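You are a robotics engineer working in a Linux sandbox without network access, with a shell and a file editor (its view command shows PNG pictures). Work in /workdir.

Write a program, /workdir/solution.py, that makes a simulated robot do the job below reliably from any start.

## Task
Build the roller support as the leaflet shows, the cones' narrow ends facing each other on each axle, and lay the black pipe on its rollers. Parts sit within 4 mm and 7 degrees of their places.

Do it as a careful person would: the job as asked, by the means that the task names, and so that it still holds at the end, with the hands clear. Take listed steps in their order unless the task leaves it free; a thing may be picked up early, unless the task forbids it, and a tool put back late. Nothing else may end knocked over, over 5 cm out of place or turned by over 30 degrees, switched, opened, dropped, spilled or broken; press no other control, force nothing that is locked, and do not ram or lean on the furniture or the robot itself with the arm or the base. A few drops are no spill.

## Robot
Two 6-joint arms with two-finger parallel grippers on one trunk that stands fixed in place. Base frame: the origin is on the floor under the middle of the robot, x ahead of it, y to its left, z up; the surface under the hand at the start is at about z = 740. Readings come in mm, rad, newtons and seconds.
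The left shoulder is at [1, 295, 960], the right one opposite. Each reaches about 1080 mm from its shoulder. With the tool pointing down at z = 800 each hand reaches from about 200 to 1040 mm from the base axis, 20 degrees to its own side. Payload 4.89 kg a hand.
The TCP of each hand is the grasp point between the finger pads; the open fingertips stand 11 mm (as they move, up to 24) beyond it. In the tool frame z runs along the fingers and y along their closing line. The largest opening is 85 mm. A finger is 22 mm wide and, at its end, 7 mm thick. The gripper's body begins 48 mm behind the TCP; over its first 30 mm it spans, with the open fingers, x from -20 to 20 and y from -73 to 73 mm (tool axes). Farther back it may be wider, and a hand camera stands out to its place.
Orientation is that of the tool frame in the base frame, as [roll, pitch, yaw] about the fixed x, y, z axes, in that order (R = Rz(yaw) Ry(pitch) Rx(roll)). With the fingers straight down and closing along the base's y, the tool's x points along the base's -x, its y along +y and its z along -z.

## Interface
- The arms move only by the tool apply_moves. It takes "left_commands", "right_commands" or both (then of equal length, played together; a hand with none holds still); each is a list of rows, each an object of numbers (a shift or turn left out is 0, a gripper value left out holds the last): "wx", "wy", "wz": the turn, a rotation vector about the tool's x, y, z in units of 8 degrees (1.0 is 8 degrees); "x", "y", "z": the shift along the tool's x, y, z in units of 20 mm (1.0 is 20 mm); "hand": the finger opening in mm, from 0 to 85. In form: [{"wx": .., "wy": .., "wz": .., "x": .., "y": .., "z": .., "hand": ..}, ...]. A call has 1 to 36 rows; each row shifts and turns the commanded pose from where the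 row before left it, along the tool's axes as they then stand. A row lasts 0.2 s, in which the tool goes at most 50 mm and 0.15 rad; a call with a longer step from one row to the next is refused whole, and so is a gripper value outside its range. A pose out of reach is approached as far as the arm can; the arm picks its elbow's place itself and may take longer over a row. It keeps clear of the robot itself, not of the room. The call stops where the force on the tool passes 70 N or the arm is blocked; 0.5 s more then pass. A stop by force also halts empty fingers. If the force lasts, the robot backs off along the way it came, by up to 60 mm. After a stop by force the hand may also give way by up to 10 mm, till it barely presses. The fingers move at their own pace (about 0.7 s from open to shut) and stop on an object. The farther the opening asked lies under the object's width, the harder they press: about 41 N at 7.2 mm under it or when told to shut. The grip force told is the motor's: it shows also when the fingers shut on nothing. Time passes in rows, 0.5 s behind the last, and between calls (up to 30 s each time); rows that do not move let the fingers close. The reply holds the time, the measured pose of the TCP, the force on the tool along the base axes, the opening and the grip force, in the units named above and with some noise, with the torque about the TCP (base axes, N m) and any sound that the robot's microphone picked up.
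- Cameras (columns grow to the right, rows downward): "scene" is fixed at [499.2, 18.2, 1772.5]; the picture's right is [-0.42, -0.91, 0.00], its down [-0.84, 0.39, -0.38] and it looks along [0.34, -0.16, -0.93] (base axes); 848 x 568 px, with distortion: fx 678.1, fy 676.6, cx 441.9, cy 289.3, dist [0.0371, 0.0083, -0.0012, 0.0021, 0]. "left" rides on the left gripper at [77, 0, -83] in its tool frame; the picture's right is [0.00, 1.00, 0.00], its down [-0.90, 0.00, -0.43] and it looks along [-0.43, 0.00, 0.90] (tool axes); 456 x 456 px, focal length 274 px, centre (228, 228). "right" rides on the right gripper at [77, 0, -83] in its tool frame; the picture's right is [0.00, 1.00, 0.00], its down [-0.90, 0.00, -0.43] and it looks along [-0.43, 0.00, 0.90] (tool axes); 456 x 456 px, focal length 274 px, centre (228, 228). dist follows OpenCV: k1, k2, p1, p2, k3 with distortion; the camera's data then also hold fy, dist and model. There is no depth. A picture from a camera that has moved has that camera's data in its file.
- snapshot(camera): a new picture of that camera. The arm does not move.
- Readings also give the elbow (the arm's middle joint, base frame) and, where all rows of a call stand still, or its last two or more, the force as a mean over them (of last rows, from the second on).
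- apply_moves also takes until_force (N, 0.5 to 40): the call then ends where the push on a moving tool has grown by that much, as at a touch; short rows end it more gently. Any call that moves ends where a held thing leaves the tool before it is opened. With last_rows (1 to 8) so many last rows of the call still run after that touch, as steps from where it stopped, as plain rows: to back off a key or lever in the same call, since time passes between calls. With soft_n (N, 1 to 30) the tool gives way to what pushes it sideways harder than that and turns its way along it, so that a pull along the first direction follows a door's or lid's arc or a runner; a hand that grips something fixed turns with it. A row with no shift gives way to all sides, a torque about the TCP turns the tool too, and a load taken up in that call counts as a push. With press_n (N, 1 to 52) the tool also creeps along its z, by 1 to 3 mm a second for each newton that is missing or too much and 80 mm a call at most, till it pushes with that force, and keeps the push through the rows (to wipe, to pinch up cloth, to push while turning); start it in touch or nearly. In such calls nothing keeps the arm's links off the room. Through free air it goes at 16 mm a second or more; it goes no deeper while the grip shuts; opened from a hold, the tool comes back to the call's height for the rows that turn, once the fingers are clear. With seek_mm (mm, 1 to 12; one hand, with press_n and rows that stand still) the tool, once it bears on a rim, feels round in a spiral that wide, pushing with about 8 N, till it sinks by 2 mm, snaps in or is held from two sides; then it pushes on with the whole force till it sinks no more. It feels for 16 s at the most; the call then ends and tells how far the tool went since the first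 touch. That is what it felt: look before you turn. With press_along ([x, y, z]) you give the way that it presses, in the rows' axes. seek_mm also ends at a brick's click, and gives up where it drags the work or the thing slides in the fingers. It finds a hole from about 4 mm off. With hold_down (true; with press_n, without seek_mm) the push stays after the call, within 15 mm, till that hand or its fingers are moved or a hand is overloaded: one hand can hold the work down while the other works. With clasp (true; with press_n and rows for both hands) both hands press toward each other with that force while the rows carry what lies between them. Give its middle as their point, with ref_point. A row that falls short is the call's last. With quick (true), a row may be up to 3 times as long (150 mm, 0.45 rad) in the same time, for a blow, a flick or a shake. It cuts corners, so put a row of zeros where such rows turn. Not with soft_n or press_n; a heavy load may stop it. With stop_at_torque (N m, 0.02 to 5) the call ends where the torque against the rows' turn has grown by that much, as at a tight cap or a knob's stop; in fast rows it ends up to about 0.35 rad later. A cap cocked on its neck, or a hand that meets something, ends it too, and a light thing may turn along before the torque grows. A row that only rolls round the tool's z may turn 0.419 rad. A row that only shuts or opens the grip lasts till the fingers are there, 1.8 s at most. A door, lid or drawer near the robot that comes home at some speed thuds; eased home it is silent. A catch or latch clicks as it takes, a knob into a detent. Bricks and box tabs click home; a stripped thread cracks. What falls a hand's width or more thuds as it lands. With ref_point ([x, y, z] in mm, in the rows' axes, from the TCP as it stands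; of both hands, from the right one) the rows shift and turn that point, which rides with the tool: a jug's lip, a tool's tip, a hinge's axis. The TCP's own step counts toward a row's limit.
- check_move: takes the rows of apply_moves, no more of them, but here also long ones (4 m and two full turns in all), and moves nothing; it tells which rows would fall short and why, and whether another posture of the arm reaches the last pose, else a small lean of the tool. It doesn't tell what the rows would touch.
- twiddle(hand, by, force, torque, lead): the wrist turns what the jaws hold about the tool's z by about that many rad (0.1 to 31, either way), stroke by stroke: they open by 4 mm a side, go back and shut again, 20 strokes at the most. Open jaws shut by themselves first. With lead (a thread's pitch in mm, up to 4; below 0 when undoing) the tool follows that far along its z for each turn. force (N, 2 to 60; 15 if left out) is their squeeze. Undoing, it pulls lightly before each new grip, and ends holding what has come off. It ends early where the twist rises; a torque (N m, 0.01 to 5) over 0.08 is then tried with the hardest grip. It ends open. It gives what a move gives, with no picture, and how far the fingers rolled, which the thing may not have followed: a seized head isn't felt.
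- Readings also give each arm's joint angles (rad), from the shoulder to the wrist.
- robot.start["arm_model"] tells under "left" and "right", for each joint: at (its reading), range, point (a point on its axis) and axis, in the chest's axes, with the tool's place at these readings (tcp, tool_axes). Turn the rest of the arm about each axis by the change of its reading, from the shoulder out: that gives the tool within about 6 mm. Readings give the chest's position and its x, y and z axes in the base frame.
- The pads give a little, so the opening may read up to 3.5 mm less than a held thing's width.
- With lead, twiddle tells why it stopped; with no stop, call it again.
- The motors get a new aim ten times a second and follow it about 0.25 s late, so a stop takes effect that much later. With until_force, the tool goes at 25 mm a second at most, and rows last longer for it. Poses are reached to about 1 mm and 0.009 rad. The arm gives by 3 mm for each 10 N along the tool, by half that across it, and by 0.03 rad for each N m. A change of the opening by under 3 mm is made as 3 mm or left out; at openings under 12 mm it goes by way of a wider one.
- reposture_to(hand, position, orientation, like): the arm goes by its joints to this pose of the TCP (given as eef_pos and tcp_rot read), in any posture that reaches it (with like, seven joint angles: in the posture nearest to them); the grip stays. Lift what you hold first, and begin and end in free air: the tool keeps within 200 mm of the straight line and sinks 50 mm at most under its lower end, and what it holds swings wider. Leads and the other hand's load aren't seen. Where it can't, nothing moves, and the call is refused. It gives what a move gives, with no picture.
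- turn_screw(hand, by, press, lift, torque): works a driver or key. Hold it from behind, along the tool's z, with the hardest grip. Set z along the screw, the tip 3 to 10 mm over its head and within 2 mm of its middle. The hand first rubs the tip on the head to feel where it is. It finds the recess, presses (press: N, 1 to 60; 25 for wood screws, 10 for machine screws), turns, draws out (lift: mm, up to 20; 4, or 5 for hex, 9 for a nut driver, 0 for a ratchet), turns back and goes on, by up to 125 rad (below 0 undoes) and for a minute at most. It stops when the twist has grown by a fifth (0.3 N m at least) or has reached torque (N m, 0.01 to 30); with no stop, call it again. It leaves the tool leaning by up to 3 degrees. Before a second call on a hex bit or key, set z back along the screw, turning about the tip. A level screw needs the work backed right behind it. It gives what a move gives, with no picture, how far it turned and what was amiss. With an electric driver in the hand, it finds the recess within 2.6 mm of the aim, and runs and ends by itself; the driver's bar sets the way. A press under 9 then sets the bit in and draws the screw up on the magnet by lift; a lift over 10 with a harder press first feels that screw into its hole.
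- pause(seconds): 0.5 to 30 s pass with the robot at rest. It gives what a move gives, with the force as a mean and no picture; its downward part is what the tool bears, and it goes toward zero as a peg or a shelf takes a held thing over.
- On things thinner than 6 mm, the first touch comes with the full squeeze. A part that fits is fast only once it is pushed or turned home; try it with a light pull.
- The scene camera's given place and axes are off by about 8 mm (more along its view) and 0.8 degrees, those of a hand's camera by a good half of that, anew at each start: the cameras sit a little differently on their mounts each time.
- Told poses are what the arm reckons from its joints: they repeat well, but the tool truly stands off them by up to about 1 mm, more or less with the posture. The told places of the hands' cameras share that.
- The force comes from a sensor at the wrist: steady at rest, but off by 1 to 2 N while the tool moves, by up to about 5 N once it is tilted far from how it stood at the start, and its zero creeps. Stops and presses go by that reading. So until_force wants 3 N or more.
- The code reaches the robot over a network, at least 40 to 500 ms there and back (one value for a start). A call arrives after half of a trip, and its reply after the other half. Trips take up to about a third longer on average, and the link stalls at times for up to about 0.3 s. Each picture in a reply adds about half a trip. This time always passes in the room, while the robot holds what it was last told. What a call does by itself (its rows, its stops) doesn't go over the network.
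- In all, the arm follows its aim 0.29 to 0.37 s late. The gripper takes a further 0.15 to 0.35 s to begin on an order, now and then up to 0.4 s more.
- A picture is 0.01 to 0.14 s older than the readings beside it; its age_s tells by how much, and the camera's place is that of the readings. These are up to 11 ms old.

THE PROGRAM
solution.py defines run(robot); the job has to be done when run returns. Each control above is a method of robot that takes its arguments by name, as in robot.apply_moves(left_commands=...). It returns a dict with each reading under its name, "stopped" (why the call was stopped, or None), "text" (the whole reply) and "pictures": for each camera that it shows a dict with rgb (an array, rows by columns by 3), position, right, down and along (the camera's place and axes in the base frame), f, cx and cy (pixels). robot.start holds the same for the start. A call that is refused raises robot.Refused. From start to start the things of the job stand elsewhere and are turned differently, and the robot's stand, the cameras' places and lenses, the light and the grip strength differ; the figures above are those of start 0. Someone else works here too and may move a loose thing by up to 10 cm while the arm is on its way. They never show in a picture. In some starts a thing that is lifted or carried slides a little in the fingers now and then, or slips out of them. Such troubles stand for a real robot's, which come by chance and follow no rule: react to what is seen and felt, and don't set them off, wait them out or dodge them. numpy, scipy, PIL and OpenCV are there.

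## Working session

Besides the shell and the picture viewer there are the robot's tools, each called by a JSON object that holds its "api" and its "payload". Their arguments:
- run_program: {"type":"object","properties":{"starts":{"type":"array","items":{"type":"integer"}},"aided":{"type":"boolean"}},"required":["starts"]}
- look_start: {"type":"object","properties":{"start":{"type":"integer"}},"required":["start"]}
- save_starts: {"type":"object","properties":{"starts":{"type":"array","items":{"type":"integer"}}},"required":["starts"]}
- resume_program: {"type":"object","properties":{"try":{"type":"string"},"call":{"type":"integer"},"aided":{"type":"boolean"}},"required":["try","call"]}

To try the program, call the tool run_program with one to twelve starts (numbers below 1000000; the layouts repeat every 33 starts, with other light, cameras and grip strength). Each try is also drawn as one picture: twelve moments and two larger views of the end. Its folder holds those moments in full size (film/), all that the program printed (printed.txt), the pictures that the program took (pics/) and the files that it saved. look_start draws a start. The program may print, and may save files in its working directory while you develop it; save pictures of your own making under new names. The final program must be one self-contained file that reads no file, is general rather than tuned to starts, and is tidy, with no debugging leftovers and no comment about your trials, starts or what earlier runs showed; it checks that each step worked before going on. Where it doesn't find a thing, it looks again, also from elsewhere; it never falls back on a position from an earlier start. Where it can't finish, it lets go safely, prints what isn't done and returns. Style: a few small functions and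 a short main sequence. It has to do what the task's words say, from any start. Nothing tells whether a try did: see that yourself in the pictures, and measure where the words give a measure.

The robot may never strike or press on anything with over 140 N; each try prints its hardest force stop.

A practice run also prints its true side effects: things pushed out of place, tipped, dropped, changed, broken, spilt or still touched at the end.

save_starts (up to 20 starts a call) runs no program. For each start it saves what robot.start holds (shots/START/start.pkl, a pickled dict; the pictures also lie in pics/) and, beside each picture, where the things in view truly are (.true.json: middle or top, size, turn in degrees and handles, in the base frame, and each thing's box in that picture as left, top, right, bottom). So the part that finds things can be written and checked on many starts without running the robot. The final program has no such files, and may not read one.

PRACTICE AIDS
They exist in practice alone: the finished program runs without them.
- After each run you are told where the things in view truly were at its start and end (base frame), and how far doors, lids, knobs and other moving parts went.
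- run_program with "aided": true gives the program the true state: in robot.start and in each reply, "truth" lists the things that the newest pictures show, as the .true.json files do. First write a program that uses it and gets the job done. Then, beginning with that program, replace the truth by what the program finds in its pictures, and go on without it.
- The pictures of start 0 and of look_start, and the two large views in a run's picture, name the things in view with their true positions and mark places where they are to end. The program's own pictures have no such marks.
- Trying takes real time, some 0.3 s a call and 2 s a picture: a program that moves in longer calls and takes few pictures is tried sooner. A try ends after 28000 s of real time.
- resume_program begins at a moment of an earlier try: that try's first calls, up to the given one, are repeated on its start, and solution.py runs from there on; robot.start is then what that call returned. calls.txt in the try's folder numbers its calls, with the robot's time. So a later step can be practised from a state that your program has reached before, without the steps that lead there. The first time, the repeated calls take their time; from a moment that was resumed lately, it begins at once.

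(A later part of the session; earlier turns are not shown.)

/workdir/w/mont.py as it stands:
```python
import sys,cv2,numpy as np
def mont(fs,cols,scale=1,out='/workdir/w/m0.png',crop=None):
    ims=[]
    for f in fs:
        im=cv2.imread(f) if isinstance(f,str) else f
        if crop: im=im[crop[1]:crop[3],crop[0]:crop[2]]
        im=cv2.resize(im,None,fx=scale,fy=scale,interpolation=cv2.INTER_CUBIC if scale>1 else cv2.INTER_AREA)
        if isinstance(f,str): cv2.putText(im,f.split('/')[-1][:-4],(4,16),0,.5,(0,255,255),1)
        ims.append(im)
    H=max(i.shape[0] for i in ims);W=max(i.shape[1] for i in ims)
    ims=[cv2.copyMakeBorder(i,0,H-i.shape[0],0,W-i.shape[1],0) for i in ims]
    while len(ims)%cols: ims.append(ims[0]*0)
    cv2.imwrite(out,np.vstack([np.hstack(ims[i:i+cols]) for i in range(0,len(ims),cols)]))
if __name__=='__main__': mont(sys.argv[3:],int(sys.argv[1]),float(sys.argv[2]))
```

```bash
cd /workdir/s; cat c_vision.py d_plan.py
```

```text
# ---------------------------------------------------------------- seeing

PAINTS = {'table': (140, 140, 140), 'paper': (200, 200, 200), 'mirror': (170, 170, 170), 'hand': (30, 30, 30),
          'steel': (170, 170, 170), 'black': (55, 55, 58), 'red': (140, 45, 42), 'brass': (165, 120, 30),
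          'yellow': (210, 175, 35), 'wood': (120, 85, 45), 'blue': (50, 90, 165), 'cream': (185, 177, 157)}
PAINT = {name: number for number, name in enumerate(PAINTS)}
COLOURS = np.array(list(PAINTS.values()), float)


def hue(colours):
    """Which of a few distinct paints each colour is closest to, whatever its brightness."""
    def tint(rgb):
        return (rgb - rgb.mean(-1, keepdims=True)) / (rgb.mean(-1, keepdims=True) + 20)
    kinds = np.array([PAINT[name] for name in ('table', 'red', 'brass', 'wood', 'blue', 'cream')])
    return kinds[norm(tint(colours)[..., None, :] - tint(COLOURS[kinds]), axis=-1).argmin(-1)]


def whiteness(pictures):
    """The colour cast of a camera, from the grey table in its pictures."""
    rgb = np.vstack([cv2.blur(picture['rgb'], (5, 5))[:260:4, ::4].reshape(-1, 3) for picture in pictures]) + 1.
    rgb = rgb[(rgb.min(1) > 45) & (rgb.max(1) < 245) & (rgb.min(1) > .6 * rgb.max(1))]
    return np.median(rgb / rgb.mean(1, keepdims=True), 0)


def contrast(front, back):
    """The mix of R, G and B in which the front paint stands out, whatever the shading."""
    step = COLOURS[front] - COLOURS[back]
    hue = step - step.mean(-1, keepdims=True)
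    dark_on_grey = (front == PAINT['black']) & (back == PAINT['table'])
    return unit(hue) * (norm(hue, axis=-1) > 15)[:, None] + .3 * unit(step) * dark_on_grey[:, None]


class View:
    """One picture of a hand's camera."""

    def __init__(self, arm, picture):
        self.arm, self.focal = arm, picture['f']
        self.rgb = (picture['rgb'] / arm.white).astype(np.float32)
        self.centre = np.array([picture['cx'], picture['cy']]) - .5
        self.told = shift(picture['position'])
        self.told[:3, :3] = np.transpose([picture['right'], picture['down'], picture['along']])
        self.hand = Thing('hand', arm.pose, solids=hand_shape(arm.opening))

    @property
    def camera(self):
        return self.told @ self.arm.mount

    def project(self, points):
        local = apply(inv(self.camera), points)
        return local[..., :2] / np.maximum(local[..., 2:], 1) * self.focal + self.centre

    def rays(self, pixels):
        return unit(np.c_[(pixels - self.centre) / self.focal, np.ones(len(pixels))] @ self.camera[:3, :3].T)

    def inside(self, pixels):
        return ((pixels > 2) & (pixels < 2 * self.centre - 2)).all(-1)

    def cast(self, things, pixels):
        """The paint that the models show at each pixel, and how far away it is."""
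        rays, paint = self.rays(pixels), np.zeros(len(pixels), int)
        depth = np.full(len(pixels), np.inf)
        for thing in things + [self.hand]:
            eye, local = apply(inv(thing.pose), self.camera[:3, 3]), rays @ thing.pose[:3, :3]
            for solid in thing.solids:
                middle, size = (solid.low + solid.high) / 2 - eye, norm(solid.high - solid.low) / 2
                near = np.flatnonzero(middle @ middle - (local @ middle) ** 2 < size ** 2)
                reach = solid.hit(eye, local[near])
                first = reach < depth[near]
                paint[near[first]], depth[near[first]] = PAINT[solid.paint], reach[first]
        return paint, depth

    def outline(self, thing, things):
        """Visible points on a thing's outline, their outward ways in the picture, and the paints on both sides."""
        rows = [np.zeros((0, 6))]
        for solid in thing.solids:
            corners = apply(thing.pose, solid.corners)
            if solid.paint in ('table', 'paper', 'mirror') or apply(inv(self.camera), corners)[:, 2].min() < 15:
                continue
            pixels = self.project(corners)
            ring = cv2.convexHull(pixels.astype(np.float32), returnPoints=False)[:, 0]
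            ring = np.r_[ring, ring[0]]
            sides = np.diff(pixels[ring], axis=0)
            ends = np.r_[0, np.cumsum(norm(sides, axis=1))]
            along = np.arange(.5, ends[-1], np.clip(ends[-1] / 150, 1.5, 5))
            points = np.transpose([np.interp(along, ends, values) for values in corners[ring].T])
            outward = unit(sides[np.searchsorted(ends, along) - 1, ::-1] * (1, -1))
            rows.append(np.c_[points, outward, np.full(len(along), PAINT[solid.paint])])
        rows = np.vstack(rows)
        rows = rows[self.inside(self.project(rows[:, :3]))]
        points, outward, front = rows[:, :3], rows[:, 3:5], rows[:, 5].astype(int)
        probes = self.project(points) + np.array([-2, -.3, .3, 2])[:, None, None] * outward
        paint, depth = (found.reshape(4, -1) for found in self.cast(things, probes.reshape(-1, 2)))
        seen = (paint[0] == front) & (paint[1] == front) & (paint[2] == paint[3])
        seen &= depth[1:3].min(0) > norm(points - self.camera[:3, 3], axis=1) - 25
        seen &= contrast(front, paint[3]).any(1)
        return points[seen], outward[seen], front[seen], paint[3, seen]

    def edges(self, points, outward, front, back, reach):
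        """How many pixels outward of each outline point the picture's edge lies, and how clear it is."""
        steps = np.arange(-reach - 3, reach + 3.1, .5)
        line = (self.project(points)[:, None] + steps[:, None] * outward[:, None]).astype(np.float32)
        colours = cv2.remap(self.rgb, line, None, cv2.INTER_LINEAR, borderMode=cv2.BORDER_REPLICATE)
        fall = -2 * gaussian_filter1d(np.einsum('nsc,nc->ns', colours, contrast(front, back)), 2, order=1)
        best = fall[:, 6:-6].argmax(1) + 6
        before, peak, after = (fall[np.arange(len(best)), best + i] for i in (-1, 0, 1))
        error = steps[best] + .25 * (before - after) / np.minimum(before - 2 * peak + after, -1e-6)
        found = (peak >= np.maximum(before, after)) & (peak > 1.5)
        return np.where(found, error, reach), found * np.minimum(peak / 6, 1)

    def pull(self, points, outward, frame):
        """Pixels that outline points move outward for each mm and degree that a frame moves."""
        local = apply(inv(self.camera), points)
        grade = np.c_[outward, -(outward * local[:, :2]).sum(1) / local[:, 2]] * self.focal / local[:, 2:]
        grade = grade @ self.camera[:3, :3].T @ frame[:3, :3]
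        return np.c_[grade, np.radians(np.cross(apply(inv(frame), points), grade))]


def nudge(step):
    return shift(step[:3]) @ turn(step[3:6])


def fit(views, things, free, reach=8, calibrate=False):
    """Move things onto the pictures' edges; free tells how far each may shift and turn in its own axes.

    What they hold goes along. With calibrate the camera's mount is fitted too.
    Returns for each of them the share of its outline that the pictures confirm.
    """
    arm, moving = views[0].arm, list(free)
    measured = [thing for thing in things if thing in free or thing.holder in free]
    starts, mount = [thing.local for thing in moving], arm.mount
    leeway = np.concatenate([*free.values(), [6, 6, 6, 1, 1, 1] if calibrate else [1e-6] * 6, [.3] * len(PAINTS)])
    state, size = np.zeros(len(leeway)), 6 * len(moving) + 6
    for reach in (reach, reach, max(reach / 2, 2), max(reach / 4, 2), 2):
        rows = [np.zeros((0, len(leeway) + 3))]
        for view, (number, thing) in product(views, enumerate(measured)):
            points, outward, front, back = view.outline(thing, things)
            if len(points):
                error, weight = view.edges(points, outward, front, back, reach)
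                grade = np.hstack([view.pull(points, outward, other.pose) if other in (thing, thing.holder)
                                   else np.zeros((len(points), 6)) for other in moving]
                                  + [-view.pull(points, outward, view.camera), np.eye(len(PAINTS))[front]])
                rows.append(np.c_[grade, error + grade[:, :size] @ state[:size], weight, [number] * len(points)])
        rows = np.vstack(rows)
        grade, (error, weight, owner) = rows[:, :-3], rows[:, -3:].T
        for spread in np.geomspace(reach, reach / 5, 6):
            trust = weight / (1 + ((error - grade @ state) / spread) ** 2) ** 2 / (2 * spread) ** 2
            state = np.linalg.solve(grade.T * trust @ grade + np.diag(leeway ** -2.), grade.T * trust @ error)
        for number, thing in enumerate(moving):
            thing.local = starts[number] @ nudge(state[6 * number:])
        arm.mount = mount @ nudge(state[size - 6:])
    good = (weight > 0) & (abs(error - grade @ state) < 1)
    return {thing: good[owner == number].sum() / ((owner == number).sum() + 10) for number, thing in enumerate(measured)}


def resting_poses(thing):
    """The ways that a thing can lie on the table, with the middle of its first solid over the origin."""
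    tilts = {'sleeve': [0 * Y, 90 * Y], 'cone': [90 * Y, -90 * Y, -29 * Y], 'pin': [10 * Y, -90 * Y]}.get(thing.kind, [0 * Y])
    for tilt in tilts:
        yaws = range(-8, 9, 2) if thing.kind == 'bench' else [0] if abs(tilt[1]) == 90 else range(0, 360, 10)
        for yaw in yaws:
            pose = turn(Z, yaw) @ turn(tilt) @ shift(-thing.solids[0].corners.mean(0))
            yield shift(0, 0, TABLE - apply(pose, thing.corners)[:, 2].min()) @ pose


def search(views, thing, things):
    """Put a thing where the pictures show its paint and nothing else explains that; returns the confirmed share."""
    others = [other for other in things if thing not in (other, other.holder)]
    solids = [(np.eye(4), solid) for solid in thing.solids[:4]]
    solids += [(part.local, part.solids[0]) for part in things if part.holder is thing and part.kind != 'room']
    count, dice = 80 // len(solids), np.random.default_rng(0)
    points = np.vstack([dice.dirichlet(np.full(len(solid.corners), 2 / len(solid.corners)), count)
                        @ apply(local, solid.corners) for local, solid in solids])
    wanted = np.repeat(hue(COLOURS[[PAINT[solid.paint] for _, solid in solids]]), count)
    patches, guesses = [Patches(view, others) for view in views], []
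    for pose in resting_poses(thing):
        height = apply(pose, thing.solids[0].corners.mean(0))[2]
        places = np.unique(np.round(np.vstack([seen.places(wanted[0], height) for seen in patches]) / 6), axis=0) * 6
        if len(places):
            score = sum(seen.agreement(places[:, None] + apply(pose, points), wanted) for seen in patches)
            guesses.append((score.max(), shift(places[score.argmax()]) @ pose))
    results = [(0, 0, thing.local)]
    for score, pose in sorted(guesses, key=lambda guess: -guess[0])[:5]:
        thing.settle(pose)
        share = fit(views, things, {thing: play(thing, 15, 5, .05, 8)}, 12)[thing]
        results.append((score * share, share, thing.local))
    _, share, thing.local = max(results, key=lambda result: result[0])
    return share


def play(thing, level, height, tilt, yaw):
    """How far a thing may shift and turn along its own axes, given that for the room's."""
    up = abs(thing.pose[2, :3]) > .7
    return np.r_[np.where(up, height, level), np.where(up, yaw, tilt)]


class Patches:
    """A picture's coarse hues, beside those that the known things explain."""
    STEP = 3

    def __init__(self, view, known):
        self.view, self.seen = view, hue(cv2.blur(view.rgb, (3, 3))[::self.STEP, ::self.STEP])
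        pixels = np.argwhere(self.seen >= 0)[:, ::-1] * self.STEP
        paint, self.depth = (found.reshape(self.seen.shape) for found in view.cast(known, pixels))
        explained = (hue(COLOURS)[paint] == self.seen) | np.isin(paint, (PAINT['paper'], PAINT['hand']))
        self.news = ~explained | (self.seen == PAINT['table'])

    def places(self, wanted, height):
        """The spots on the floor under the unexplained pixels of a hue, if they lie at that height."""
        rays = self.view.rays(np.argwhere(self.news & (self.seen == wanted))[:, ::-1] * self.STEP)
        rays, eye = rays[rays[:, 2] < -.4], self.view.camera[:3, 3]
        return (eye + rays * (height - eye[2]) / rays[:, 2:]) * (1, 1, 0)

    def agreement(self, points, wanted):
        pixels = self.view.project(points)
        inside = self.view.inside(pixels)
        cell = tuple(np.moveaxis(np.round(pixels[..., ::-1] * inside[..., None] / self.STEP).astype(int), -1, 0))
        visible = inside & (norm(points - self.view.camera[:3, 3], axis=-1) < self.depth[cell] + 10)
        return (visible * np.where(self.seen[cell] == wanted, self.news[cell], -1)).mean(-1)


# ---------------------------------------------------------------- choosing grips and paths

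# Width between the pads, opening to come and go with, and the stretch of the part's x axis that they hold.
HOLDS = {'sleeve': (24, 31, -9, 9), 'cone': (50, 58, 5, 15), 'cheek': (6, 20, -9, 9),
         'pin': (16, 24, -21.5, -8.5), 'pipe': (48, 62, -9, 9)}
REVERSIBLE = ('sleeve', 'pipe')
CRUISE, BACK = TABLE + 110, 45
Move = namedtuple('Move', 'cost arm grip part pick seat drop')


@cache
def grips(kind):
    """Tool poses in the part's frame, and how poorly each holds."""
    width, _, start, end = HOLDS[kind]
    line, tip, poses, costs = np.linspace(start, end, 9)[:, None] * X, fingertip(width), [], []
    flips = (0,) if kind in REVERSIBLE else (0, 180)
    alongs = range(-6, 7, 2) if kind == 'sleeve' else (-4, 0, 4)
    for flip, pitch, along, depth in product(flips, np.arange(-90, 91, 7.5), alongs, (1, 6, 11, 16)):
        grip = shift((start + end) / 2 + along, 0, 0) @ turn(Y, pitch) @ turn(Z, flip) @ DOWN @ shift(0, 0, depth - tip)
        x, _, z = apply(inv(grip), line).T
        cover = np.clip(np.minimum((11 - abs(x)) / 3, (tip - z) / 10), 0, 1).mean()
        if cover > .4:
            poses.append(grip), costs.append(3 * (1 - cover) + .01 * (abs(along) - depth + 16))
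    return np.array(poses), np.array(costs)


@cache
def symmetries(kind):
    """The turns that leave a part as it is."""
    spins = [0] if kind == 'cheek' else range(0, 360, 15 if kind == 'pin' else 5)
    flips = (0, 180) if kind in REVERSIBLE else (0,)
    return np.array([turn(X, spin) @ turn(Z, flip) for spin in spins for flip in flips])


def leaning(poses):
    lean = np.degrees(np.arccos(np.clip(-poses[..., 2, 2], -1, 1)))
    return np.where(lean < 58, (lean / 30) ** 2, np.inf)


def strain(side, poses, room):
    """How awkward tool poses are for an arm; infinite where it can't take them or would touch the room."""
    balls, spare, roll = limbs(side, poses)
    able = (spare > 6) & (abs(roll) < 168)
    clear = np.zeros(able.shape)
    clear[able] = gap(balls[able][..., :3], [room], balls[able][..., 3], 30)
    cost = leaning(poses) + (np.maximum(60 - spare, 0) / 45) ** 2 + (roll / 170) ** 8 / 2 + ((30 - clear) / 15) ** 2
    return np.where(able & (clear > 4), cost, np.inf)


def access(side, spot, tools, things, room):
    """The cost of taking or leaving a part at a spot with each of these tool poses; infinite where it can't be done."""
    width, opening = HOLDS[spot.kind][:2]
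    stages = np.array([tools, shift(spot.way_out + 80 * Z) @ tools, shift(40 * Z) @ tools @ shift(0, 0, -BACK)])
    cost = strain(side, stages, room).max(0)
    others = [thing for thing in things if thing is not spot]
    for share in (0, .5, 1) if spot.way.any() else (0,):
        able = cost < np.inf
        poses = shift(spot.way_out * share) @ tools[able]
        balls = limbs(side, poses)[0]
        clear = np.minimum(gap(hand_points(poses, width if share else opening), others),
                           gap(balls[..., :3], others, balls[..., 3], 12) / 2)
        cost[able] += np.where(clear > 1.2, ((6 - clear) / (6 if share else 4)) ** 2, np.inf)
    return cost


def best_move(arms, parts, seats, things, room):
    """The easiest way for one hand to bring one of the parts to one of the seats, or None."""
    held, poorly = grips(parts[0].kind)
    turns, spots = symmetries(parts[0].kind), parts + seats
    tools = np.array([spot.pose @ turns @ held[:, None] for spot in spots])
    cost = np.array([leaning(tools)] * len(arms))
    known = np.zeros(cost.shape, bool)
    ends = slice(len(parts)), slice(len(parts), None)
    for limit in np.geomspace(.5, 16, 11):
        for a, s in product(range(len(arms)), range(len(spots))):
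            other_end = cost[a, ends[s < len(parts)]].min((0, 2))
            due = ~known[a, s] & (cost[a, s] + (poorly + other_end)[:, None] <= limit)
            if due.any():
                cost[a, s][due] = access(arms[a].side, spots[s], tools[s][due], things, room)
                known[a, s] |= due
        total = poorly + sum(cost[:, end].min((1, 3)) for end in ends)
        if total.min() <= limit:
            a, g = np.unravel_index(total.argmin(), total.shape)
            (part, pick), (seat, drop) = (divmod(cost[a, end, g].argmin(), len(turns)) for end in ends)
            return Move(total.min(), arms[a], held[g], parts[part], turns[pick], seats[seat], turns[drop])
    return None


def pointing(place, along):
    """A tool pose with the fingers along a downward direction."""
    axis = np.cross(-Z, unit(along))
    return shift(place) @ turn(unit(axis), np.degrees(np.arcsin(norm(axis)))) @ DOWN


def rolled(side, pose, roll):
    """The pose turned about the fingers till the last joint stands at roll."""
    return pose @ turn(Z, roll - limbs(side, pose)[2])


def raised(pose, load):
    """The pose lifted till the hand and its load clear all that stands on the table."""
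    points = np.vstack([hand_points(pose, 40), apply(pose, np.array([[110, 0, -95]]))]
                       + ([apply(pose @ load.local, load.corners)] if load else []))
    return shift(0, 0, max(CRUISE - points[:, 2].min(), 0)) @ pose


def sweep(side, start, goal):
    """Poses from start to goal that don't take the last joint past its stop."""
    rolls = limbs(side, np.array([start, goal]))[2]
    (place, along), (way, swing) = start[:3, [3, 2]].T, (goal - start)[:3, [3, 2]].T
    count = int(max(norm(way) / 42, norm(swing) / .09, abs(rolls[1] - rolls[0]) / 6.5)) + 1
    return [rolled(side, pointing(place + t * way, along + t * swing), np.interp(t, (0, 1), rolls))
            for t in np.linspace(0, 1, count + 1)[1:]]


def route(arm, goal, room):
    """A path over the things on the table that keeps the arm off the room."""
    side, start, end = arm.side, raised(arm.aim, arm.load), raised(goal, arm.load)
    hub = pointing((640, room.pose[1, 3] + 200 * side, CRUISE + 60), -Z)
    detour = [rolled(side, hub, roll) for roll in limbs(side, np.array([start, end]))[2]]
    paths = []
    for stops in ([start, end], [start, *detour, end]):
        path = np.array([raised(pose, arm.load) for a, b in zip(stops, stops[1:]) for pose in sweep(side, a, b)])
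        costs = strain(side, path, room)
        paths.append((costs.max() - costs[[0, -1]].max().clip(max=50) + len(stops) / 4, [start, *path, goal]))
    return min(paths, key=lambda found: found[0])


def viewpoint(side, target, distance, roll, room):
    """An easy tool pose that points at the target, with the last joint near roll."""
    leans = product(np.arange(-.8, .9, .2), repeat=2)
    poses = [pointing(target, (x, y, -1)) @ shift(0, 0, -distance) for x, y in leans]
    poses = np.array([rolled(side, pose, roll) for pose in poses])
    costs = strain(side, poses, room)
    return poses[costs.argmin()] if costs.min() < np.inf else None
```

```bash
cd /workdir/s; cat e_arm.py f_job.py wrap.py dev.py pv.py
```

```text
# ---------------------------------------------------------------- moving

class Arm:
    def __init__(self, robot, name):
        self.robot, self.name, self.side = robot, name, 1 if name == 'left' else -1
        self.mount, self.white, self.load, self.parked = np.eye(4), None, None, False
        self.read(robot.start)
        self.aim = self.pose

    def read(self, reply):
        self.pose = shift(reply[f'{self.name}_eef_pos'])
        self.pose[:3, :3] = Rotation.from_euler('xyz', reply[f'{self.name}_tcp_rot']).as_matrix()
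        self.opening = reply[f'{self.name}_grip_width']

    def picture(self):
        return self.robot.snapshot(camera=self.name)['pictures'][self.name]

    def look(self):
        return View(self, self.picture())

    def send(self, rows, goal, **options):
        """Play rows that lead to goal; returns whether they ran to their end."""
        for first in range(0, len(rows), 36):
            reply = self.robot.apply_moves(**{f'{self.name}_commands': rows[first:first + 36]}, **options)
            self.read(reply)
            if reply['stopped']:
                break
        miss, twist = offset(goal, self.pose)
        arrived = not reply['stopped'] and norm(miss) < 3 and norm(twist) < 2
        self.aim = goal @ nudge(.3 * np.r_[miss, twist]) if arrived else self.pose
        return arrived

    def move(self, *goals, step=45, opening=None, **options):
        rows, pose = [], self.aim
        for goal in goals:
            way, twist = offset(pose, goal)
            count = int(max(norm(way) / step, norm(twist) / 8.3)) + 1
            for done in range(count):
                values = np.r_[turn(twist, -done / count)[:3, :3] @ way / 20, twist / 8] / count
                rows.append(dict(zip(('x', 'y', 'z', 'wx', 'wy', 'wz'), values.tolist())))
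            pose = goal
        if opening is not None:
            rows[0]['hand'] = opening
        self.parked = False
        return self.send(rows + [{'x': 0}], pose, **options)

    def grip(self, opening):
        self.send([{'hand': opening}, {'x': 0}], self.aim)


# ---------------------------------------------------------------- the job

FIRM = 1e-3
IN_HAND = [3, .3, 3, FIRM, 3, .3]


class Job:
    def __init__(self, robot):
        self.arms = self.left, self.right = Arm(robot, 'left'), Arm(robot, 'right')
        self.bench, self.chair, cheek = (Thing(kind, np.eye(4)) for kind in ('bench', 'chair', 'cheek'))
        self.room = Thing('room', np.eye(4), self.bench)
        self.parts, self.seats = stock(self.bench) + [cheek], leaflet(self.chair)
        self.things = []

    # -- getting about

    def park(self, arm):
        if not arm.parked:
            rest = pointing((400, 340 * arm.side, 1000), -Z)
            path = route(arm, rest, self.room)[1] if self.things else sweep(arm.side, arm.aim, rest)
            arm.parked = arm.move(*path, opening=85)

    def travel(self, arm, goal):
        self.park(self.left if arm is self.right else self.right)
        cost, path = route(arm, goal, self.room)
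        if cost == np.inf or not arm.move(*path):
            raise Trouble('the arm did not get through')

    def views(self, arm, targets):
        """Pictures from the given targets, distances and angles of the last joint, as far as they are in reach."""
        pictures = []
        for target, distance, roll in targets:
            pose = viewpoint(arm.side, target, distance, roll, self.room)
            if pose is not None:
                self.travel(arm, pose)
                pictures.append(arm.look())
        return pictures

    # -- finding things

    def find_bench(self):
        arm, views = self.right, []
        self.park(self.left)
        self.things += [self.bench, self.room] + self.parts[:-1]
        for y in (-150, -320, 20):
            arm.move(*sweep(arm.side, arm.aim, pointing((640, y, 1040), (.25, 0, -1))), opening=85)
            picture = arm.picture()
            arm.white = whiteness([picture])
            views.append(View(arm, picture))
            if search(views, self.bench, self.things) > .3:
                return views
        raise Trouble('the racks were not found')

    def survey(self):
        views = self.find_bench()
        views += self.views(self.right, [(apply(self.bench.pose, np.array([-60, y, 0])), 280, 0) for y in (-250, 270)])
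        fit(views, self.things, {self.bench: play(self.bench, 5, 1, FIRM, 1)}, 10, calibrate=True)
        for thing in (self.chair, self.parts[-1]):
            self.things.append(thing)
            if search(views, thing, self.things) < .3:
                raise Trouble(f'the {thing.kind} was not found')
        middle = apply(self.chair.pose, np.array([-70, 0, 30]))
        views += self.views(self.right, [(middle, 150, roll) for roll in (-130, -10, 110)])
        self.calibrate(views)
        self.left.white = self.right.white
        spots = [((-150, 270, 20), -110), ((-40, 250, 30), 0), ((-100, 150, 30), 110)]
        views = self.views(self.left, [(apply(self.bench.pose, np.array(spot)), 170, roll) for spot, roll in spots])
        self.left.white = self.right.white * whiteness([{'rgb': view.rgb} for view in views])
        for view in views:
            view.rgb *= self.right.white / self.left.white
        self.calibrate(views)

    def calibrate(self, views):
        for reach in (16, 4):
            free = {thing: play(thing, 3, 1, FIRM, 1) for thing in (self.bench, self.chair, self.parts[-1])}
            shares = fit(views, self.things, free, reach, calibrate=True)
        if shares[self.bench] < .3:
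            raise Trouble(f'the {views[0].arm.name} camera could not be calibrated')

    def freedom(self, thing):
        """How far a thing, and what holds it, may be from where it is believed to be."""
        if thing is self.bench:
            return {thing: play(thing, 1.5, 1, FIRM, FIRM)}
        if thing.holder is None:
            return {thing: play(thing, 5, 1, FIRM, 3)}
        if thing.holder in self.arms:
            return {thing: IN_HAND}
        return {thing: [4, .4, .4, FIRM, .5, .5], **self.freedom(thing.holder)}

    def measure(self, arm, *things):
        """Look at things and correct their poses; those that aren't as expected make trouble."""
        free = {key: value for thing in things for key, value in self.freedom(thing).items()}
        before = {thing: thing.local for thing in free}
        shares = fit([arm.look()], self.things, free)
        for thing in things:
            if shares[thing] < .3:
                for other, local in before.items():
                    other.local = local
                raise Missing(thing)

    def find_again(self, arm, thing):
        views = self.views(arm, [(thing.pose[:3, 3] * (1, 1, 0) + TABLE * Z, 230, roll) for roll in (-50, 40)])
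        if not views or search(views, thing, self.things) < .3:
            raise Trouble(f'the {thing.kind} is lost')

    # -- handling

    def take(self, move):
        arm, part = move.arm, move.part
        width, opening = HOLDS[part.kind][:2]
        self.travel(arm, raised(part.pose @ move.pick @ move.grip @ shift(0, 0, -BACK), None))
        self.measure(arm, part)
        tool, way = part.pose @ move.pick @ move.grip, part.way_out
        arm.move(tool @ shift(0, 0, -BACK), opening=opening)
        if not arm.move(tool, step=5, until_force=10):
            raise Trouble(f'the fingers met something at the {part.kind}')
        arm.grip(0)
        if abs(arm.opening - width + 1) > 3:
            raise Trouble(f'the {part.kind} is not in the fingers')
        part.settle(part.pose @ move.pick, arm)
        part.local[1, 3], arm.load = 0, part
        if not arm.move(shift(way) @ arm.aim, step=8):
            raise Trouble(f'the {part.kind} did not come free')

    def slide_home(self, arm, tool, way):
        """Feel the part in along its way, slowly where it enters and where it ends; returns what is left."""
        length = norm(way)
        marks = np.r_[length - 3:length - 14:-2, length - 14:6:-4.5, 5:-1.1:-1.2]
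        arm.move(*[shift(unit(way) * mark) @ tool for mark in np.minimum.accumulate(marks)], until_force=8)
        return (arm.pose - tool)[:3, 3] @ unit(way)

    def put(self, move):
        arm, part, seat = move.arm, move.part, move.seat

        def tool(share=0):
            return shift(seat.way_out * share) @ seat.pose @ move.drop @ inv(part.local)

        self.travel(arm, raised(tool(1), part))
        for _ in range(3):
            self.measure(arm, part, seat.holder)
            if not arm.move(tool(1), step=5, until_force=8):
                raise Trouble(f'the {part.kind} met something')
            self.measure(arm, part)
            if self.slide_home(arm, tool(), seat.way_out) < 3:
                break
            arm.move(tool(1), raised(tool(1), part), step=10)
        else:
            raise Trouble(f'the {part.kind} did not go home')
        part.settle(part.pose, seat.holder, seat.way)
        self.let_go(arm)
        self.measure(arm, part)

    def let_go(self, arm):
        arm.grip(HOLDS[arm.load.kind][1])
        arm.load = None
        arm.move(arm.aim @ shift(0, 0, -BACK), step=15)
        arm.move(raised(arm.aim, None), opening=85)

    def stopovers(self, kind):
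        """Free places to hand a part from one hand to the other, those that both reach best first."""
        if kind in HALF_LENGTH:
            spots = [on_peg(self.bench, kind, peg, y) for peg, places in PEG_Y.items() for y in places]
            spots = [spot for spot in spots if all(norm((spot.pose - part.pose)[:3, 3]) > 30 for part in self.parts)]
        else:
            spots = []
        return sorted(spots, key=lambda spot: abs(spot.pose[1, 3]))

    def plan(self, seat):
        """The next move towards filling a seat."""
        parts = [part for part in self.parts if part.kind == seat.kind and part.holder is not self.chair]
        direct = best_move(self.arms, parts, [seat], self.things, self.room)
        best, cost = direct, direct.cost if direct else np.inf
        for spot in self.stopovers(seat.kind)[:4] if cost > 7 else []:
            first = best_move(self.arms, parts, [spot], self.things, self.room)
            second = first and best_move(self.arms, [spot], [seat], self.things, self.room)
            if second and max(first.cost, second.cost) + 1 < cost:
                best, cost = first, max(first.cost, second.cost) + 1
        if not best:
            raise Trouble(f'no hand can bring a {seat.kind}')
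        return best

    def fill(self, seat):
        for _ in range(4):
            move = self.plan(seat)
            try:
                self.take(move)
                self.put(move)
                if move.seat is seat:
                    return
            except Missing as missing:
                if move.arm.load:
                    raise
                self.find_again(move.arm, missing.args[0])
        raise Trouble(f'a {seat.kind} could not be fitted')


class Missing(Trouble):
    """A thing is not where it was."""


def run(robot):
    job = Job(robot)
    try:
        job.survey()
        for seat in job.seats:
            job.fill(seat)
    except Trouble as trouble:
        print('Not done:', trouble)
    for arm in job.arms:
        job.park(arm)


# ================= development wrapper
import pickle as _pk, time as _tm, traceback as _tb
np.set_printoptions(precision=1, suppress=True, linewidth=200)
_LOG, _S = [], {'t': 0, 'n': 0, 'job': None, 'truth': None}
def _log(*a): _LOG.append(f"{_S['t']:6.1f} c{_S['n']} " + ' '.join(map(str, a)))
def _v(T): return np.r_[T[:3, 3], Rotation.from_matrix(T[:3, :3]).as_rotvec(degrees=True)]
class _Robot:
    def __init__(s, r): s.r, s.start, s.Refused, s.k = r, r.start, r.Refused, 0
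    def __getattr__(s, n): return getattr(s.r, n)
    def apply_moves(s, **kw):
        r = s.r.apply_moves(**kw); _S['t'] = r['time_s']; _S['n'] += 1
        h = 'left' if 'left_commands' in kw else 'right'
        if r['stopped']: _log('  STOP', h, r['stopped'][:110], r[h + '_eef_pos'], 'F', r[h + '_force'], 'w', r[h + '_grip_width'])
        snd = [l for l in r['text'].split('\n') if 'sound' in l.lower() or 'heard' in l.lower() or 'thud' in l]
        if snd: _log('  SOUND', snd)
        _S['reply'] = r
        return r
    def snapshot(s, camera):
        r = s.r.snapshot(camera=camera); _S['n'] += 1; _S['truth'] = r.get('truth'); _S['pic'] = s.k
        job = _S['job']; d = {k: v for k, v in {**_S['reply'], **r}.items() if k != 'pictures'}; p = dict(r['pictures'][camera])
        p['rgb'] = cv2.imencode('.png', p['rgb'])[1]; d.update(pic=p, cam=camera, state=_state())
        _pk.dump(d, open(f'v_{s.k:03d}.pkl', 'wb')); s.k += 1
        return r
def _state():
    j = _S['job']; T = j.things
    return dict(things=[(t.kind, t.local, t.holder.name if t.holder in j.arms else T.index(t.holder) if t.holder else None, t.way) for t in T], arms={a.name: (a.mount, a.white) for a in j.arms})
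_NAMES = {'sleeve': 'spacer sleeve', 'cone': 'cone roller', 'pin': 'linch pin', 'cheek': 'front cheek', 'pipe': 'heating pipe', 'chair': 'roller chair'}
def _err(t):
    c = apply(t.pose, (t.corners.min(0) + t.corners.max(0)) / 2)
    L = [x for x in _S['truth'] or [] if x['name'] == _NAMES.get(t.kind)]
    if not L: return ''
    x = min(L, key=lambda x: norm(c - x['centre'])); return f"err{c - x['centre']} tilt{x['tilt']}/{np.degrees(np.arccos(t.pose[2, 0 if t.kind not in ('chair', 'cheek') else 2])):.0f}"
_fit = fit; _Q = {'quiet': 0}
def fit(views, things, free, *a, **k):
    b = {t: t.local for t in free}; r = _fit(views, things, free, *a, **k)
    if not _Q['quiet']:
        _log(f"  fit p{_S['pic']}", ' | '.join(f"{t.kind} {r[t]:.2f} {_v(inv(b[t]) @ t.local)} {_err(t)}" for t in free), f'mount {_v(views[0].arm.mount)}' if k.get('calibrate') else '')
    return r
_search = search
def search(views, thing, things, *a, **k):
    _Q['quiet'] += 1; t0 = _tm.process_time(); r = _search(views, thing, things, *a, **k); _Q['quiet'] -= 1
    _log(f"  search p{_S['pic']}", thing.kind, r, _v(thing.pose), _err(thing), f'{_tm.process_time() - t0:.1f}s'); return r
def _patch(name):
    f = getattr(Job, name)
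    def g(self, *a, **k):
        try: r = f(self, *a, **k)
        except Trouble as e:
            if not getattr(e, 'told', 0): _log(' TROUBLE in', name, type(e).__name__, [getattr(x, 'kind', x) for x in e.args]); e.told = 1
            raise
        if name == 'plan': _log(f"PLAN {r.part.kind} {r.arm.name} cost {r.cost:.1f} from {r.part.pose[:3, 3]} to {r.seat.pose[:3, 3]} held {_v(inv(r.grip))[:3]} axis {inv(r.grip)[:3, 0]}")
        if name == 'slide_home': _log('  slide left %.1f' % r, 'F', _S['reply'][a[0].name + '_force'])
        return r
    setattr(Job, name, g)
for _n in [n for n, f in vars(Job).items() if callable(f) and n[0] != '_']: _patch(_n)
_init = Job.__init__
def _init2(self, robot): _S['job'] = self; _init(self, robot)
Job.__init__ = _init2
_run = run
def run(robot):
    try: _run(_Robot(robot))
    except Exception: _log(_tb.format_exc()); print(_tb.format_exc()[-300:])
    try:
        r = robot.snapshot(camera='scene'); _pk.dump(dict(state=_state(), truth=r.get('truth')), open('end.pkl', 'wb'))
    except Exception: pass
    open('log.txt', 'w').write('\n'.join(_LOG) + '\n')
import pickle,sys,time,glob,json,os
sys.path.insert(0,'/workdir/w')
from mont import mont
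for f in sorted(glob.glob('/workdir/s/[a-f]_*.py')): exec(compile(open(f).read(),f,'exec'))
np.set_printoptions(precision=2,suppress=True,linewidth=170)
class FakeArm:
    def __init__(s,mount=None,white=(1,1,1)): s.mount=np.eye(4) if mount is None else mount; s.white=np.array(white,float)
def posed(d,h):
    T=shift(d[h+'_eef_pos']);T[:3,:3]=Rotation.from_euler('xyz',d[h+'_tcp_rot']).as_matrix();return T
def oldview(arm,run,n):
    d=pickle.load(open(glob.glob(f'/workdir/runs/{run}_*/v_{n}.pkl')[0],'rb'));h=d['cam']
    arm.pose=posed(d,h);arm.opening=d[h+'_grip_width'];v=View(arm,d['pic']);v.name=h;v.d=d;return v
def draw(v,things,only=None,s=2,hand=True,reach=2):
    im=cv2.resize(np.clip(v.rgb[...,::-1],0,255).astype(np.uint8),None,fx=s,fy=s,interpolation=cv2.INTER_CUBIC)
    for t in only or things:
        P,o,f,b=v.outline(t,things)
        if not len(P): continue
        e,w=v.edges(P,o,f,b,reach)
        for u,ee,ww in zip(v.project(P),e,w):
            cv2.circle(im,tuple(np.round((u+.5)*s-.5).astype(int).tolist()),0 if s<3 else 1,(0,255,0) if ww>0 and abs(ee)<1 else (255,0,255),-1)
    if hand:
        for so in v.hand.solids:
            cv2.polylines(im,[cv2.convexHull(np.round((v.project(apply(v.hand.pose,so.corners))+.5)*s).astype(np.int32))],True,(255,200,0),1)
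    return im
def show(T): return f'{T[:3,3]} {Rotation.from_matrix(T[:3,:3]).as_euler("xyz",degrees=True)}'
ON_TABLE_=[20,20,1,.1,.1,10]
def truth0(i):
    T={}
    for t in json.load(open(f'/workdir/shots/{i}/pics/000_scene.true.json'))['things']: T.setdefault(t['name'],[]).append(t)
    return T
def chair_pose(t):
    T=shift(*t['centre'][:2],740)@turn(Z,t['yaw']+90);return T@shift(74,0,0)
def cheek_pose(t): return shift(*t['centre'][:2],785)@turn(Z,t['yaw']+180)@shift(0,-14,0)
def world(i):
    T=truth0(i);o=np.array(T['heating pipe'][0]['centre'])-[716,-410,770]
    bench=Thing('bench',shift(896.5+o[0],-140+o[1],740));room=Thing('room',np.eye(4),bench)
    chair=Thing('chair',chair_pose(T['roller chair'][0]));cheek=Thing('cheek',cheek_pose(T['front cheek'][0]))
    return bench,room,chair,stock(bench)+[cheek]
def lean(T): return np.degrees(np.arccos(-T[2,2]))
def rundir(run): return glob.glob(f'/workdir/runs/{int(run):03d}_*')[0]
def load(run,k):
    """view and things as they were just before picture k"""
    d=pickle.load(open(f'{rundir(run)}/v_{k:03d}.pkl','rb'));d['pic']['rgb']=cv2.imdecode(d['pic']['rgb'],1);h=d['cam']
    arms={n:FakeArm(m,w if w is not None else (1,1,1)) for n,(m,w) in d['state']['arms'].items()}
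    for n,a in arms.items(): a.pose=posed(d,n);a.opening=d[n+'_grip_width'];a.side=1 if n=='left' else -1;a.name=n;a.aim=a.pose;a.load=None
    T=[Thing(k_,l,None,w) for k_,l,_,w in d['state']['things']]
    for t,(_,_,hd,_) in zip(T,d['state']['things']): t.holder=arms[hd] if isinstance(hd,str) else None if hd is None else T[hd]
    v=View(arms[h],d['pic']);v.d=d;v.arms=arms;return v,T
# pv.py cols scale run:k ...   (k+ : overlay of the model known before the picture)
exec(open('/workdir/s/dev.py').read())
ims=[]
for a in sys.argv[3:]:
    r,k=a.split(':');v,T=load(r,int(k.rstrip('+')));im=draw(v,T if k.endswith('+') else [],s=float(sys.argv[2]),hand=False)
    cv2.putText(im,a,(4,16),0,.5,(0,255,255),1);ims.append(im)
mont(ims,int(sys.argv[1]))
```

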